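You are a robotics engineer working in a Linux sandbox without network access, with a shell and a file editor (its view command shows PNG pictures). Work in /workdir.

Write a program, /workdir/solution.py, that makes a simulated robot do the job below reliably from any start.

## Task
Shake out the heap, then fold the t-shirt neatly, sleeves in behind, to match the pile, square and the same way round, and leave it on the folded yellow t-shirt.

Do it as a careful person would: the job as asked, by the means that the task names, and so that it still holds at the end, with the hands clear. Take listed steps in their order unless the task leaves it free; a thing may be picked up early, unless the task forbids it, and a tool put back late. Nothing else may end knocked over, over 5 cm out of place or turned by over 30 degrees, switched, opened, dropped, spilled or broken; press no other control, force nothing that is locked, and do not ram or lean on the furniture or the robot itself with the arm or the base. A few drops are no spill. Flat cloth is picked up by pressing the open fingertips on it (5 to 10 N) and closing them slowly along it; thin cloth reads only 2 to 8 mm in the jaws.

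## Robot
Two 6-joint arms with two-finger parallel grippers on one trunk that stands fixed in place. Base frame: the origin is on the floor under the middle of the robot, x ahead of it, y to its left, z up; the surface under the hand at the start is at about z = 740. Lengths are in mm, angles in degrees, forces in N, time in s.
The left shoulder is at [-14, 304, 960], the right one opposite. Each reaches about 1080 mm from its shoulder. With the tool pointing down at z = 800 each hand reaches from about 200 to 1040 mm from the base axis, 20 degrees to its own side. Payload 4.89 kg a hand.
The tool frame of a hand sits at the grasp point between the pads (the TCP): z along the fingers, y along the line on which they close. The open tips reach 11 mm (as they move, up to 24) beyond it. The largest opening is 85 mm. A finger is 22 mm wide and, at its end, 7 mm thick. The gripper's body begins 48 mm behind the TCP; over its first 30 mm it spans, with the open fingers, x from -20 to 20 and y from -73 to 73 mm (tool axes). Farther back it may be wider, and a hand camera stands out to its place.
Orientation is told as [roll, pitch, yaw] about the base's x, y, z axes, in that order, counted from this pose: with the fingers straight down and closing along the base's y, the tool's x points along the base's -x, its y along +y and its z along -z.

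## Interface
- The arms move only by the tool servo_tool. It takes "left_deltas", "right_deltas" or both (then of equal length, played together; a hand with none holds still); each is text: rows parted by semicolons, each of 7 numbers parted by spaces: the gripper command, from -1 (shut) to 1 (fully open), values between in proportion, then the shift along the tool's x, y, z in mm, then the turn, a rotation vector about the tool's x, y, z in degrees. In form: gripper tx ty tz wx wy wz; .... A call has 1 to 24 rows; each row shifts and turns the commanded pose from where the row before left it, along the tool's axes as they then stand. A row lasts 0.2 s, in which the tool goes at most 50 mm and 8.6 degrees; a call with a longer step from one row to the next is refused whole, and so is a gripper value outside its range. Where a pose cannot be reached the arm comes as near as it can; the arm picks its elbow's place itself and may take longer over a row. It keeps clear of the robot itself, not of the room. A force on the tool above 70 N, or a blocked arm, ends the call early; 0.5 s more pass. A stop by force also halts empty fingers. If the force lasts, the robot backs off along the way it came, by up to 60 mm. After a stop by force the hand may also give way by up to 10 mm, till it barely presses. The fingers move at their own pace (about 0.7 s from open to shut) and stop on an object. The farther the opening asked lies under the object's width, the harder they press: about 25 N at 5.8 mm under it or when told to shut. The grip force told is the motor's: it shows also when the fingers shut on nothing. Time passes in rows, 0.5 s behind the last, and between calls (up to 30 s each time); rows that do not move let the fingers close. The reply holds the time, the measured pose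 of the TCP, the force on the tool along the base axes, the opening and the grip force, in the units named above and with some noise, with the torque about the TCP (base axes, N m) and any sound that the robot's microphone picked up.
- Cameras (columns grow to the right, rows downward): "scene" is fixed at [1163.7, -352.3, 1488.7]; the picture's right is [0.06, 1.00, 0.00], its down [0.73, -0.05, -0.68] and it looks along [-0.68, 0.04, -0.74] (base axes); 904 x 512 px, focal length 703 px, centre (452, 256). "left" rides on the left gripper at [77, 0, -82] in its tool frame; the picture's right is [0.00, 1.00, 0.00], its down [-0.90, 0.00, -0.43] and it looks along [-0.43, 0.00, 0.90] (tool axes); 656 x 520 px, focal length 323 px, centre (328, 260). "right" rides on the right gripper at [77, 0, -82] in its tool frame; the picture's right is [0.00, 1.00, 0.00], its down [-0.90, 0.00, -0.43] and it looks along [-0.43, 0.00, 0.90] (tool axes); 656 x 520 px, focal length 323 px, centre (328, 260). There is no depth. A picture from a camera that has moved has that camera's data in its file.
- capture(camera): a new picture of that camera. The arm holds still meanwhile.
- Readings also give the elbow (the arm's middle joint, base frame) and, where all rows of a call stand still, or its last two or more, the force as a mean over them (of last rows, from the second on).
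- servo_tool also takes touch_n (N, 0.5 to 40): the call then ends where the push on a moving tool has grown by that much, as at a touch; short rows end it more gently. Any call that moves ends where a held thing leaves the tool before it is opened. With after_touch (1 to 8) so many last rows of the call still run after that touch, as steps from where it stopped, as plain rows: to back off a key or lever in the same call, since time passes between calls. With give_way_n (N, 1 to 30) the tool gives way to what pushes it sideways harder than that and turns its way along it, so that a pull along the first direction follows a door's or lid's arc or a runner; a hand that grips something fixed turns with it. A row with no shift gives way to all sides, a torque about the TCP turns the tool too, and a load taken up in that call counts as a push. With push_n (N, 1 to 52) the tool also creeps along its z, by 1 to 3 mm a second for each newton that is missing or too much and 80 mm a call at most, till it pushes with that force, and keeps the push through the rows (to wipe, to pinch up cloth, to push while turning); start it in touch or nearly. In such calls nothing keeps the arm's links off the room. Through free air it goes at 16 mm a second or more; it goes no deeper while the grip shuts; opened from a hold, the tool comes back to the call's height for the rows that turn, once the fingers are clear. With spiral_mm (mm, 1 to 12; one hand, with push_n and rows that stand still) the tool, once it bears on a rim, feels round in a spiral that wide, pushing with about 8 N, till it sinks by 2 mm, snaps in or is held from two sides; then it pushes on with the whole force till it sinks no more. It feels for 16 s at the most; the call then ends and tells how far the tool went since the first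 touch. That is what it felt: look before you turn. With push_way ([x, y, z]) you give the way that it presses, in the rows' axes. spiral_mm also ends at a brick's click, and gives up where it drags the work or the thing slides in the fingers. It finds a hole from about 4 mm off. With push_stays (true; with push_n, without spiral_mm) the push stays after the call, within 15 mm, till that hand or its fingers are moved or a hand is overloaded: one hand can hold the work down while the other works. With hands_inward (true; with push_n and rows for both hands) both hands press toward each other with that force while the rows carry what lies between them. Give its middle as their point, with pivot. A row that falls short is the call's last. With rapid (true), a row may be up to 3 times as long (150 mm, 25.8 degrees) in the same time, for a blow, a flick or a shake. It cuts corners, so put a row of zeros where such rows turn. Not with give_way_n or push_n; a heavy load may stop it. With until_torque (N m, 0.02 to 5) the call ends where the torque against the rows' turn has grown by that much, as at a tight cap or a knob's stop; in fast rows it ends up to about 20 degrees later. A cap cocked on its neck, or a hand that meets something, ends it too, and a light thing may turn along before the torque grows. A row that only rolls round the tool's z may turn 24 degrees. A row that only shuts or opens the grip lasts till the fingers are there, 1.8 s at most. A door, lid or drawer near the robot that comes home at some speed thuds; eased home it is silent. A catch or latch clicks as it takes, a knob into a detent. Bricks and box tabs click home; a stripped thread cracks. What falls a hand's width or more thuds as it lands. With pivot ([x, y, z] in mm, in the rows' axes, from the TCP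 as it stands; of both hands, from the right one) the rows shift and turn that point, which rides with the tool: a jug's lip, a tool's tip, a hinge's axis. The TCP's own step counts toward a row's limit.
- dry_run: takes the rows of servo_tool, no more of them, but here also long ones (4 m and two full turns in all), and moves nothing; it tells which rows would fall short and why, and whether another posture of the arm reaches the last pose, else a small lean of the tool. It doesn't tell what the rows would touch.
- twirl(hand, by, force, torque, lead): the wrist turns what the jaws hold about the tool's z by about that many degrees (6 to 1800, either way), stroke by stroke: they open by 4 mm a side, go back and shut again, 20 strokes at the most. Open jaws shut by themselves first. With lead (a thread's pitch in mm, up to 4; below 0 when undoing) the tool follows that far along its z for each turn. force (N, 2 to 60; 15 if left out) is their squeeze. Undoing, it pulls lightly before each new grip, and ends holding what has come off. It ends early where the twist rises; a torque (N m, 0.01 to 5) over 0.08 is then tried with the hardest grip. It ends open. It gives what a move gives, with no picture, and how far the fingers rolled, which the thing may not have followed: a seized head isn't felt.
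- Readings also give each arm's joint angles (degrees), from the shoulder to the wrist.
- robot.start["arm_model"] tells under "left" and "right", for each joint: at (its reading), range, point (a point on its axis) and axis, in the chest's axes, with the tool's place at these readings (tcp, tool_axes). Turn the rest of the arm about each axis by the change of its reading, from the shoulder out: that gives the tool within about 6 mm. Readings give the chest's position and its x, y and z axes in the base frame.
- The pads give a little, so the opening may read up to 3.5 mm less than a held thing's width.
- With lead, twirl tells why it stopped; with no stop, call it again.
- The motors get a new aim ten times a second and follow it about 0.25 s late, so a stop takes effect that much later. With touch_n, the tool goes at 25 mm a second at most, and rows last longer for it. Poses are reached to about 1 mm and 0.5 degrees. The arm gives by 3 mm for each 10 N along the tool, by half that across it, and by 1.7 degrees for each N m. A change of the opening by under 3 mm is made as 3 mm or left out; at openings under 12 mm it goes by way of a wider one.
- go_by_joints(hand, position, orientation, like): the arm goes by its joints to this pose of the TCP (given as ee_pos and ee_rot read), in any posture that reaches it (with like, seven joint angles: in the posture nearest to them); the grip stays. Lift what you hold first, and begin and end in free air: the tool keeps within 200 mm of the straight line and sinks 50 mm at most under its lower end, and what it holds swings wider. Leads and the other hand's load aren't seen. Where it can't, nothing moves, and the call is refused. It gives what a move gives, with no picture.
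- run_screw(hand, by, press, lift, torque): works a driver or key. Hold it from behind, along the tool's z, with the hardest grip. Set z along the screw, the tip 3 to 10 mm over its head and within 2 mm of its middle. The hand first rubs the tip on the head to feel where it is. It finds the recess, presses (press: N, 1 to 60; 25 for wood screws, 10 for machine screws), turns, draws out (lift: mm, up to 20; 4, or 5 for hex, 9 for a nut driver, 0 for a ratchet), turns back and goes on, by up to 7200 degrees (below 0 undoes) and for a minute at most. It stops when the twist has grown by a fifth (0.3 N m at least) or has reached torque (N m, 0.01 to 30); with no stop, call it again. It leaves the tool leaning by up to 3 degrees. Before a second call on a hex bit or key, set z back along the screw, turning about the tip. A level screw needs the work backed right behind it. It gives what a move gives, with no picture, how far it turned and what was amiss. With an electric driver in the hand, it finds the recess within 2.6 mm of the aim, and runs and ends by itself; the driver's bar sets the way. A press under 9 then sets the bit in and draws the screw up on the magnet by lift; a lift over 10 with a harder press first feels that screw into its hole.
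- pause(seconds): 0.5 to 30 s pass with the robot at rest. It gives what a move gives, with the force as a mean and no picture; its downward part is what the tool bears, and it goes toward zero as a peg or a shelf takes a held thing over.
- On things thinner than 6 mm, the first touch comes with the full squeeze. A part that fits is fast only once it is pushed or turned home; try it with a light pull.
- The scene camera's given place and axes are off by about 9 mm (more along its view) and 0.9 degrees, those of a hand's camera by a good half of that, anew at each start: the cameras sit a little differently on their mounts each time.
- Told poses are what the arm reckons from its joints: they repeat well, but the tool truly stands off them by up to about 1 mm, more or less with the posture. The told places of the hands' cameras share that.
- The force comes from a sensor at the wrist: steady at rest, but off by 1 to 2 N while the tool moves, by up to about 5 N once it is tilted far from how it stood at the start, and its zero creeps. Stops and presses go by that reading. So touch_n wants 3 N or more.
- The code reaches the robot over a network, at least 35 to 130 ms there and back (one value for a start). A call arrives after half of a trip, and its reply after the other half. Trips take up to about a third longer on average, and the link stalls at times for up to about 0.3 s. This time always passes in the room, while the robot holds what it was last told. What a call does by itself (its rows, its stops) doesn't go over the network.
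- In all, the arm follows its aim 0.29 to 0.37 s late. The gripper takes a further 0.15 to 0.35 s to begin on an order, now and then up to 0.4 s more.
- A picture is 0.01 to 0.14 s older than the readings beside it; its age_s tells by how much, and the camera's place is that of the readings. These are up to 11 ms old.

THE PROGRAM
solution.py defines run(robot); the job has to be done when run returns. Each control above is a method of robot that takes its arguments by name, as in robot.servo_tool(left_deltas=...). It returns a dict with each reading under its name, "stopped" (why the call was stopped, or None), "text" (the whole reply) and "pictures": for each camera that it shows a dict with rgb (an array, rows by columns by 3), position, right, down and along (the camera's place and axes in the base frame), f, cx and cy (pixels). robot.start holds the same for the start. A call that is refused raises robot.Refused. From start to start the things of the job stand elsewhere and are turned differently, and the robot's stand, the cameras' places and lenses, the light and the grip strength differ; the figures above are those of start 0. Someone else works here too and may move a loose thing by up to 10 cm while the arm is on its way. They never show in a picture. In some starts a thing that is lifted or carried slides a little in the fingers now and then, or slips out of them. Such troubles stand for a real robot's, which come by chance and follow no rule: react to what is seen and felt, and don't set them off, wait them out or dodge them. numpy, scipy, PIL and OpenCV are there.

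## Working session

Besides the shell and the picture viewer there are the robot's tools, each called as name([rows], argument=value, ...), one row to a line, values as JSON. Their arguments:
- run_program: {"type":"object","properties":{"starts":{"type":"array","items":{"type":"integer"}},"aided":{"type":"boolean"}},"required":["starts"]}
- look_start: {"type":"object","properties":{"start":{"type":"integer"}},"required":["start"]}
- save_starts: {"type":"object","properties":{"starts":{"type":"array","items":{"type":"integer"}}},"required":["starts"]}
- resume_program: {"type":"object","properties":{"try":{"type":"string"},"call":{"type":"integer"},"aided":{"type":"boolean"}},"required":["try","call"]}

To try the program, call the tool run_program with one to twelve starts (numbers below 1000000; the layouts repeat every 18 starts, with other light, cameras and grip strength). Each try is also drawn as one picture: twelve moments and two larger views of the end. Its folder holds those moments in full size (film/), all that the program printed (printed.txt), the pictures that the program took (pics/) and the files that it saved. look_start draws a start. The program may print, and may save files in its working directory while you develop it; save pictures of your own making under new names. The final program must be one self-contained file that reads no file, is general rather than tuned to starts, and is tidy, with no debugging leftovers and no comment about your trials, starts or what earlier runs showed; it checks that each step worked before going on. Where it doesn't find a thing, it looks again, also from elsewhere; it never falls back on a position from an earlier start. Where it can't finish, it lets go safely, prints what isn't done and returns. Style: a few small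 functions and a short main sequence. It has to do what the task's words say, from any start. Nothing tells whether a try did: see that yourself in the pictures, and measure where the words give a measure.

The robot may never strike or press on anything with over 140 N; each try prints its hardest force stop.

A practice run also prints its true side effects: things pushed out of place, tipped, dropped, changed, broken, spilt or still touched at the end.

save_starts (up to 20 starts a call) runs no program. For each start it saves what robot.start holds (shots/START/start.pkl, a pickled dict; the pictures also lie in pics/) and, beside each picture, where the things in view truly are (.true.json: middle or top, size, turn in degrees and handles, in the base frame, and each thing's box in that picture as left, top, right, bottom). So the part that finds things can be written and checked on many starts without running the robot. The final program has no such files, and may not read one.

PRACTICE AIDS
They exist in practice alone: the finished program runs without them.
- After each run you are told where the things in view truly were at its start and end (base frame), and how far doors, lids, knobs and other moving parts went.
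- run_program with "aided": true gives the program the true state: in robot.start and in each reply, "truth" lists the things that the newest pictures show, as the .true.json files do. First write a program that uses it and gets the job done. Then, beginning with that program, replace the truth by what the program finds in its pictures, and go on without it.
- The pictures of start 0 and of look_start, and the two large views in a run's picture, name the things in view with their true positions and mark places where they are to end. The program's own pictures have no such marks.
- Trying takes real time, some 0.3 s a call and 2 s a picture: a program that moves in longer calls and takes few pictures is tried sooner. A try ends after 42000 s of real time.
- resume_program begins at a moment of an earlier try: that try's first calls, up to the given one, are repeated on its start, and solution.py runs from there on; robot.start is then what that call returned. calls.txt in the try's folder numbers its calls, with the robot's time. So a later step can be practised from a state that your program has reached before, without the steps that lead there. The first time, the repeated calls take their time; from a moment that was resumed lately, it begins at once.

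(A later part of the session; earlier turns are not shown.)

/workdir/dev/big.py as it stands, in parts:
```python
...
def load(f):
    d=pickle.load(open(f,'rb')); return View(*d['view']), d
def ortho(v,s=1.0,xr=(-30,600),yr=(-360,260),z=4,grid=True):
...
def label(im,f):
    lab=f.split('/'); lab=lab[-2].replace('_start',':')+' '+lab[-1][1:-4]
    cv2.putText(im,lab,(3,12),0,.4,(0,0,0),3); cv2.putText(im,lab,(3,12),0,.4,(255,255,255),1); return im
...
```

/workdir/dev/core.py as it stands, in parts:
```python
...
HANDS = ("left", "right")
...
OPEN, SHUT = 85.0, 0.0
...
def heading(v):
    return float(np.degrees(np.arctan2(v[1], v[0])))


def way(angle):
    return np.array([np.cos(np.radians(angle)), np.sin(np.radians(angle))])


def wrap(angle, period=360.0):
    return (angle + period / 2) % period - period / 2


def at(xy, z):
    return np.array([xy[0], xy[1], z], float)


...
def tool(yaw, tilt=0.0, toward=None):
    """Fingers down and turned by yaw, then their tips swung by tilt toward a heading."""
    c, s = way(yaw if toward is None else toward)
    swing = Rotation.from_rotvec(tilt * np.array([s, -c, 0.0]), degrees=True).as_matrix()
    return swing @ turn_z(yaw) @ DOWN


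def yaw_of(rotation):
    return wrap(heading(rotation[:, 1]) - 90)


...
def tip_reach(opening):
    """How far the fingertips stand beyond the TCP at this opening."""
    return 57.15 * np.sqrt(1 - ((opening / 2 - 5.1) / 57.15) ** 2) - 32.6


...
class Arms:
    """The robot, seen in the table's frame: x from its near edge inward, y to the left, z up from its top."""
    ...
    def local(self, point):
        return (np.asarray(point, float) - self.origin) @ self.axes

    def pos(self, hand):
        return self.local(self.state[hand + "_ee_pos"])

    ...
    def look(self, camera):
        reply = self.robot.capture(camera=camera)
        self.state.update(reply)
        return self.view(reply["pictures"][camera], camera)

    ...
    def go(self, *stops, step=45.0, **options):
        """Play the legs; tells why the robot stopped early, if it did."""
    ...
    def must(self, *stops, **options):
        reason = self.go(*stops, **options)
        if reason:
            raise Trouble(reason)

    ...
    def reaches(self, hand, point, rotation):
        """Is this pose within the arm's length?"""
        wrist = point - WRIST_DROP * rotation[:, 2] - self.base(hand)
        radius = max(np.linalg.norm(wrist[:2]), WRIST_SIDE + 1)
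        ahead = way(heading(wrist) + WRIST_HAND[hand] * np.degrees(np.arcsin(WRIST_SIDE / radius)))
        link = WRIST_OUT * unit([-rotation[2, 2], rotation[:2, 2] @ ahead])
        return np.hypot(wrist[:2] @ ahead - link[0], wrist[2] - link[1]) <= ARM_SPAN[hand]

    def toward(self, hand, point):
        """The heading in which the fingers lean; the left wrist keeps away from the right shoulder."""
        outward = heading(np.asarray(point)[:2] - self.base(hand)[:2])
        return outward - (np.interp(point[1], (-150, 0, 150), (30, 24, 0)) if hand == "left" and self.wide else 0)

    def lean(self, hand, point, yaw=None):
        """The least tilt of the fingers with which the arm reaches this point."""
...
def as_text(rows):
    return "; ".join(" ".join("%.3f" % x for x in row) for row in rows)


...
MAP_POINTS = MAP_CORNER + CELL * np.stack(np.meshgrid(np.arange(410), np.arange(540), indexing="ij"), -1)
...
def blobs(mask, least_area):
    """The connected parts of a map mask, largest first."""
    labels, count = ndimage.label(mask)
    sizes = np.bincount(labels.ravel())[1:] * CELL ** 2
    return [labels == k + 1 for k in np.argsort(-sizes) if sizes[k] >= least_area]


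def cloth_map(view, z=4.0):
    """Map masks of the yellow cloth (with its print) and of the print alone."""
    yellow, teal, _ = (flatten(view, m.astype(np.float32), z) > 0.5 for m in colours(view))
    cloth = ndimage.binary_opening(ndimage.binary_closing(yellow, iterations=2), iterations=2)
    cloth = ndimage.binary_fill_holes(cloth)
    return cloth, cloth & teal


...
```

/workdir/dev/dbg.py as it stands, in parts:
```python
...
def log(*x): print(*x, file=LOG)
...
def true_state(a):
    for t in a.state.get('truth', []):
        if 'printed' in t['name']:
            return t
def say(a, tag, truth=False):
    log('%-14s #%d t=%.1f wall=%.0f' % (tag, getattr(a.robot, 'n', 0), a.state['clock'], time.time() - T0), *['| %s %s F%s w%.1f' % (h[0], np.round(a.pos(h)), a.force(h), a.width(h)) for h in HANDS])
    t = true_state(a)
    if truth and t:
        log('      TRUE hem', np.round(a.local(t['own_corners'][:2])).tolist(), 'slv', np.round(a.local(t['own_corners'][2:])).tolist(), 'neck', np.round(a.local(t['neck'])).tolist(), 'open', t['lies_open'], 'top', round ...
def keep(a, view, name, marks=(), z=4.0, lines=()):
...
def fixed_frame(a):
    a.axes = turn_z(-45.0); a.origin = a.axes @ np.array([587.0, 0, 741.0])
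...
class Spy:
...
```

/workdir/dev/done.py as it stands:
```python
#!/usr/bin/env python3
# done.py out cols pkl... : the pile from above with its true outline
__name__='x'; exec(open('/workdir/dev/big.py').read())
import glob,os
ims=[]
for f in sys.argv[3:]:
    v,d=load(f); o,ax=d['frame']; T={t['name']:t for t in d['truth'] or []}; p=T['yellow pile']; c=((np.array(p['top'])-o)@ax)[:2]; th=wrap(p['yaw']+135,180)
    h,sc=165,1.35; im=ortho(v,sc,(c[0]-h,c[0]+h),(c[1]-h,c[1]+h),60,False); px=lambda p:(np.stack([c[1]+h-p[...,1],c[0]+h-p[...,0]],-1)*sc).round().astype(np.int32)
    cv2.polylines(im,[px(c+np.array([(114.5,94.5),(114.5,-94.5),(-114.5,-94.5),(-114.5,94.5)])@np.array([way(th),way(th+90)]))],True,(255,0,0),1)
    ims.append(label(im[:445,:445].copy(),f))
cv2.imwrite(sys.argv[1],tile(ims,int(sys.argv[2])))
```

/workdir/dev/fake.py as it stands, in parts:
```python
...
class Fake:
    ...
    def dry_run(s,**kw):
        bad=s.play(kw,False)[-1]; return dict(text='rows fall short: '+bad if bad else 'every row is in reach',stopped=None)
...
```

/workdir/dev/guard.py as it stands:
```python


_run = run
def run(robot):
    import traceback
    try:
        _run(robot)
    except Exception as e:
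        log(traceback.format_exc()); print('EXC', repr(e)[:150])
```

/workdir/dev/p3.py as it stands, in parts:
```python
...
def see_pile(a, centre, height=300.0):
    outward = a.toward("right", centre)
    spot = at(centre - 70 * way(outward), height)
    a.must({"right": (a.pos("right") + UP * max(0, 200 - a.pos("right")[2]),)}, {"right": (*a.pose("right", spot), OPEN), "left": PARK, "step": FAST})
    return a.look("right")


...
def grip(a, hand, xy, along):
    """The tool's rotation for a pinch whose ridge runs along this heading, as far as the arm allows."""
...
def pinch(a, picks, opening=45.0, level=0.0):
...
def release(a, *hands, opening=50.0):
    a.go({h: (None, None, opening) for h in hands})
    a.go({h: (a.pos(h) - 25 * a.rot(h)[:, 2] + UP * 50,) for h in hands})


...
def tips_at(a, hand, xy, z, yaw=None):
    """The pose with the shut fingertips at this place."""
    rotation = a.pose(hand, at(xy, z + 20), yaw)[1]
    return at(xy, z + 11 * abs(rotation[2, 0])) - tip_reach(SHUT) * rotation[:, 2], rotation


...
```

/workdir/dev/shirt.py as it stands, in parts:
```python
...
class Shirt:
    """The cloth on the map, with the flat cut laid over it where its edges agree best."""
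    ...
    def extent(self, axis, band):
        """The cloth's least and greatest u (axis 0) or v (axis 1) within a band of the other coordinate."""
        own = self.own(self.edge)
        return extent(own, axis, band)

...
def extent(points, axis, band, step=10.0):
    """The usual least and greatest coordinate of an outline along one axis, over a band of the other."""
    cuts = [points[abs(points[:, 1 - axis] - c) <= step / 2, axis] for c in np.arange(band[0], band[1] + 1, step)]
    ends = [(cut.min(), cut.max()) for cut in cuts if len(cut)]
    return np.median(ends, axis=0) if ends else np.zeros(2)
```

View /workdir/dev/v2.png

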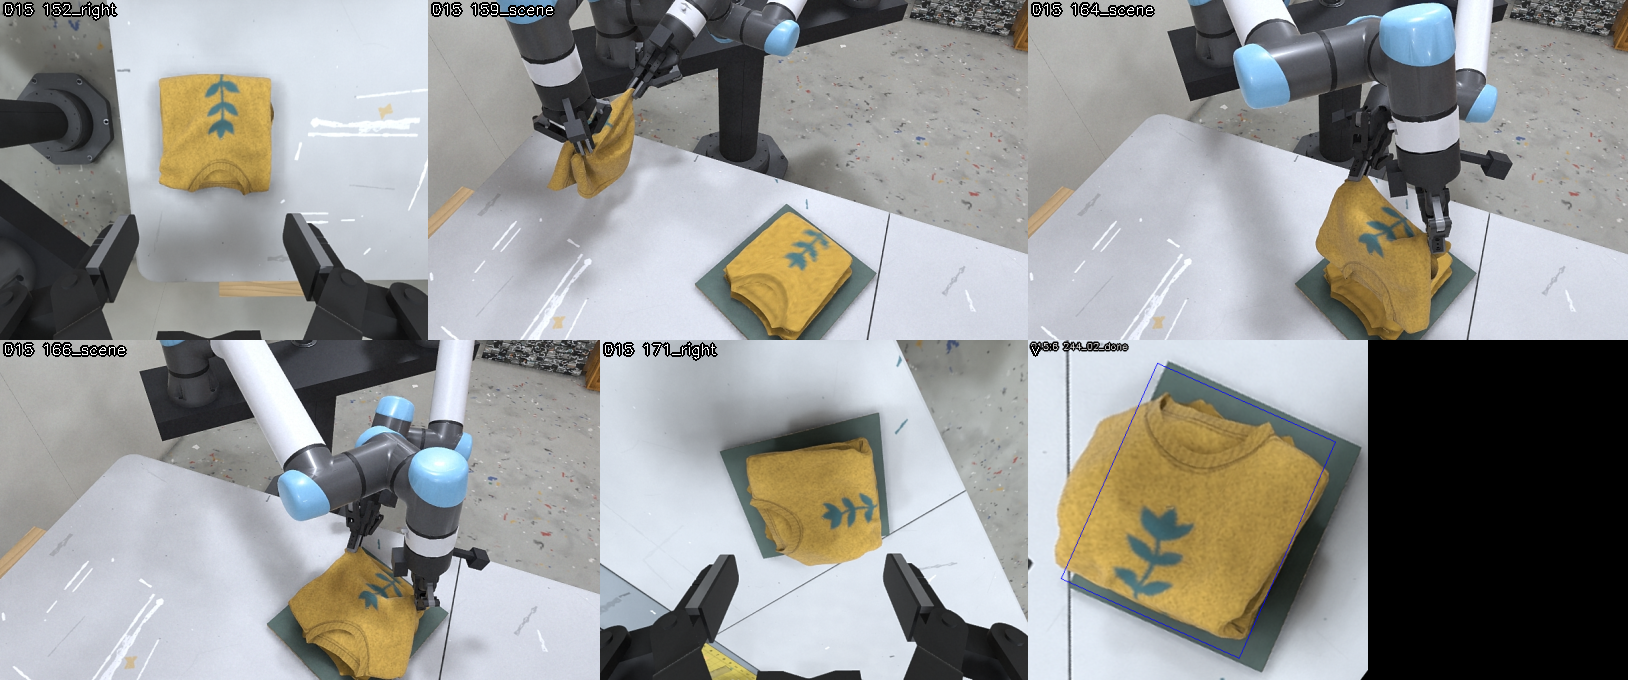

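```bash
cd /workdir && cat > dev/x2.py <<'EOF'


def packet_frame(packet, collar):
    axes = np.array([(collar[1], -collar[0]), collar])
    own = (packet.edge - packet.middle) @ axes.T
    sides = extent(own, 0, (-70, 50))
    ends = np.array([extent(own, 1, sides.mean() + np.array([-50, 50]))[0], own[:, 1].max()])
    return axes, own, sides, ends


def fling_on_pile(a, packet, collar, pile, cross, dry=False, shrink=0):
    centre, ahead, top = pile
    axes, own, sides, ends = packet_frame(packet, collar)
    spots = [np.array([u, extent(own, 1, (u - 5, u + 5))[0] + X['bite']]) for u in (sides[0] + X['inset'], sides[1] - X['inset'] - shrink)]
    places = sorted([packet.middle + s @ axes for s in spots], key=lambda p: p[0])
    line, span, length = heading(places[1] - places[0]), np.linalg.norm(places[1] - places[0]), np.ptp(ends)
    last = heading(ahead) + (90 if cross else -90)
    rot_left = grip(a, "left", places[0], line)
    twist = {"left": yaw_of(rot_left) - line, "right": X['twist']}

    def stop(middle, z, line, lean=None, wider=X['wider'], **more):
        left, right = (middle + s * (span + wider) / 2 * way(line) for s in (-1, 1))
        rotation = tool(line + twist["left"], max(lean or 0, a.lean("left", at(left, z + 10), line)), a.toward("left", left))
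        return {"left": (at(left, z + 4) - tip_reach(SHUT) * rotation[:, 2], rotation),
                "right": tips_at(a, "right", right, z, line + twist["right"]), **more}

    def over(s, z, lean, **more):
        return stop(centre + s * ahead, top + z, last, lean, **more)
    high, final, here = length + X['clear'], 14 - length / 2, np.mean(places, axis=0)
    far = next(s for s in range(130, -100, -5) if a.reaches("left", *over(s + 12, high, 76)["left"]))
    lifts = [stop(here, 25, line, wider=0, step=12), stop(here + collar * 30, 110, line, 45, step=25), stop(here + collar * 60, length + 20, line, 60, step=30)]
    move = [stop((here + centre) / 2 - (40, 0), top + high, (line + last) / 2, 70), over(far, high, 76)]
    swing = [over(far - X['D'], high, 70, rows=2), over(far, high, 76, rows=2),
             over(far - X['back'], high - X['drop'], 66, rows=1), over(far - 2 * X['back'], 40, 56, rows=1)]
    end = [over(final, 22, 45, step=20), over(final, 14, 45)]
    if dry:
        legs = [lifts[0], lifts[2], *move, swing[0], swing[1], swing[2], swing[3], end[1]]
        rows = a.rows([{h: s[h] for h in HANDS} for s in legs], 900.0)
        text = a.robot.r.dry_run(**{h + "_deltas": as_text(r[:24]) for h, r in rows.items()})["text"]
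        log('DRY', centre, round(heading(ahead)), 'P' if cross else 'Q', X['twist'], 'span', round(span), 'far', far, len(rows['left']), text[:330].replace('\n', ' '))
        return
    log('packet', np.ptp(sides), np.ptp(ends), places)
    keep(a, packet.view, 'packet', places, z=12)
    log('far', far, 'final', final, 'need', length / 2 - far)
    pinch(a, {"left": (places[0], rot_left), "right": (places[1], tool(line + twist["right"]))}, X['opening'], 8)
    a.must(*lifts)
    a.look("scene"); say(a, 'hanging', True)
    a.must(*move, {"rows": 3}, step=35)
    a.look("scene"); say(a, 'above', True)
    log('fling', a.go(*swing, step=149)); say(a, 'landed')
    a.look("scene"); say(a, 'landed', True)
    t = true_state(a); log('neck s', (a.local(t['neck'])[:2] - centre) @ ahead, 'hands s', (a.pos("right")[:2] - centre) @ ahead)
    a.go(*end); say(a, 'put')
    release(a, *HANDS, opening=40)
    view = see_pile(a, centre); keep(a, view, 'done', z=top + 10); say(a, 'done', True)


X = dict(twist=0, clear=5, D=150, back=45, drop=110, inset=18, bite=14, wider=8, opening=45)


def run(robot):
    a = Arms(Spy(robot)); fixed_frame(a); a.wide = False
    view = a.look("right"); cloth, printed = cloth_map(view)
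    packet = Shirt(blobs(cloth & (MAP_POINTS[..., 1] < 220), 3000)[0], printed); packet.view = view
    box = cv2.minAreaRect(packet.edge.astype(np.float32)); collar = way(-90 + wrap(box[2], 90)); log('box', box)
    for cross in (True, False):
        for c in ((170, 365), (250, 415)):
            for th in (-25, 22):
                fling_on_pile(a, packet, collar, (np.array(c, float), way(th), 51.0), cross, True, 20)
    pile = np.array([240.0, 404.0]), way(-24), 51.0
    fling_on_pile(a, packet, collar, pile, True)
EOF
dev/b.sh dev/core.py dev/shirt.py dev/keys_out.py dev/dbg.py dev/p3.py dev/x2.py dev/guard.py; cat dev/fk2.py; python3 dev/fk2.py runs/015_start6/k221_01_packet.pkl; cut -c1-250 /tmp/fk/log.txt
```

```text
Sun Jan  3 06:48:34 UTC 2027
"""Run solution.py on the stand-in from a kept moment, showing the kept picture."""
exec(open('/workdir/dev/fake.py').read().split("if __name__")[0])
import os
d=pickle.load(open(sys.argv[1],'rb')); os.chdir('/tmp/fk'); g={}; exec(open('/workdir/solution.py').read(),g)
f=Fake(0); o,ax=d['frame']
for h in K:
    p=o+ax@d['pos'][h]; R=ax@d['rot'][h]; f.st[h+'_ee_pos']=list(p); f.st[h+'_ee_rot']=list(to_rpy(R)); f.q[h],e=K[h].ik(p,R,f.q[h],300)
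f.st['clock']=d['clock']; f.st['truth']=d['truth']; f.start=dict(f.st)
rgb,org,axes,fl,c=d['view']; A=ax@axes
f.capture=lambda camera:dict(truth=d['truth'],text='',stopped=None,pictures={camera:dict(rgb=rgb,position=o+ax@org,right=A[:,0],down=A[:,1],along=A[:,2],f=fl,cx=c[0]+.5,cy=c[1]+.5)})
old=f.servo_tool
def st(**kw):
    if kw.get('rapid') and '-v' in sys.argv:
        q=dict(f.q); rows={h:kw[h+'_deltas'].split(';') for h in K if h+'_deltas' in kw}
        for i in range(len(next(iter(rows.values())))):
            r=old(**{h+'_deltas':rows[h][i] for h in rows},rapid=True); print('   dq',*[np.round(f.q[h]-q[h]) for h in K]); q=dict(f.q)
        return r
    return old(**kw)
f.servo_tool=st
g['run'](f)
box ((166.95458984375, -22.469146728515625), (212.71609497070312, 212.5653839111328), 86.76029968261719)
DRY [170. 365.] -25 P 0 span 142 far 105 9 every row is in reach
DRY [170. 365.] 22 P 0 span 142 far 40 9 rows fall short: CLEAR -2 L[132. 278. 109.] R[ 96. 416. 115.]
DRY [250. 415.] -25 P 0 span 142 far 20 9 every row is in reach
DRY [250. 415.] 22 P 0 span 142 far -45 9 rows fall short: CLEAR -0 L[133. 296. 109.] R[ 97. 434. 115.]
DRY [170. 365.] -25 Q 0 span 142 far 35 9 rows fall short: CLEAR -9 L[132. 454. 109.] R[ 88. 320. 115.]
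DRY [170. 365.] 22 Q 0 span 142 far 90 9 every row is in reach
DRY [250. 415.] -25 Q 0 span 142 far -65 9 rows fall short: CLEAR -0 L[160. 525. 171.] R[119. 393. 182.]
DRY [250. 415.] 22 Q 0 span 142 far 5 9 every row is in reach
packet 198.02264532545476 211.4728135962364 [array([88.9, 65.2]), array([251.1,  62.9])]
far 30 final -91.7364067981182 need 75.7364067981182
   #2 servo_tool rows 8 took 223.2   
touch          #4 t=226.8 wall=1 | l [78. 65. 16.] F[0. 0. 0.] w45.0 | r [251.  63.  14.] F[0. 0. 0.] w45.0
pinched        #5 t=227.6 wall=1 | l [78. 65. 16.] F[0. 0. 0.] w3.0 | r [251.  63.  14.] F[0. 0. 0.] w3.0
hanging        #7 t=230.6 wall=1 | l [ 62.  13. 248.] F[0. 0. 0.] w3.0 | r [252.   3. 256.] F[0. 0. 0.] w3.0
      TRUE hem [[208.0, -58.0, 13.0], [138.0, -73.0, 11.0]] slv [[88.0, -61.0, 16.0], [211.0, -39.0, 9.0]] neck [175.0, -114.0, 1.0] open 0.27 top 44 
above          #9 t=234.6 wall=1 | l [209. 315. 277.] F[0. 0. 0.] w3.0 | r [296. 461. 294.] F[0. 0. 0.] w3.0
      TRUE hem [[208.0, -58.0, 13.0], [138.0, -73.0, 11.0]] slv [[88.0, -61.0, 16.0], [211.0, -39.0, 9.0]] neck [175.0, -114.0, 1.0] open 0.27 top 44 
fling None
landed         #10 t=236.4 wall=1 | l [130. 350. 109.] F[0. 0. 0.] w3.0 | r [217. 502. 117.] F[0. 0. 0.] w3.0
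landed         #11 t=236.4 wall=1 | l [130. 350. 109.] F[0. 0. 0.] w3.0 | r [217. 502. 117.] F[0. 0. 0.] w3.0
      TRUE hem [[208.0, -58.0, 13.0], [138.0, -73.0, 11.0]] slv [[88.0, -61.0, 16.0], [211.0, -39.0, 9.0]] neck [175.0, -114.0, 1.0] open 0.27 top 44 
neck s 150.83831522570773 hands s -60.66282287383505
put            #12 t=237.6 wall=1 | l [104. 363.  86.] F[0. 0. 0.] w3.0 | r [189. 515.  91.] F[0. 0. 0.] w3.0
done           #16 t=241.2 wall=1 | l [-130.  200.  260.] F[0. 0. 0.] w85.0 | r [198. 348. 300.] F[0. 0. 0.] w85.0
      TRUE hem [[208.0, -58.0, 13.0], [138.0, -73.0, 11.0]] slv [[88.0, -61.0, 16.0], [211.0, -39.0, 9.0]] neck [175.0, -114.0, 1.0] open 0.27 top 44 
```

resume_program(try="014_start6", call=121, aided=true)

```text
start 6: the program ran to its end; ended at 247 s after 24 calls; force stops 0; side effects: none; picture: runs/016_start6/film.png
truly, at the start (base frame, mm): yellow pile top [870.0, -299.0, 791.0], turned -159.0 degrees; yellow printed t-shirt middle [572.0, -533.0, 770.0], its own corners (two of the hem, then the upper outer ends) [[627.0, -577.0, 742.0], [584.0, -543.0, 741.0], [618.0, -435.0, 741.0], [561.0, -629.0, 741.0]], the middle of its top edge [529.0, -453.0, 744.0], 20% lying open
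truly, at the end (base frame, mm): yellow pile top [870.0, -299.0, 791.0], turned -159.0 degrees; yellow printed t-shirt middle [869.0, -280.0, 802.0], its own corners (two of the hem, then the upper outer ends) [[1007.0, -290.0, 742.0], [864.0, -370.0, 800.0], [840.0, -357.0, 801.0], [931.0, -302.0, 796.0]], the middle of its top edge [916.0, -366.0, 797.0], 29% lying open; folded yellow t-shirt middle [864.0, -296.0, 780.0], turned -158.0 degrees; folded yellow t-shirt middle [874.0, -300.0, 759.0], turned -160.0 degrees; stock board middle [870.0, -299.0, 744.0], turned -159.0 degrees
```

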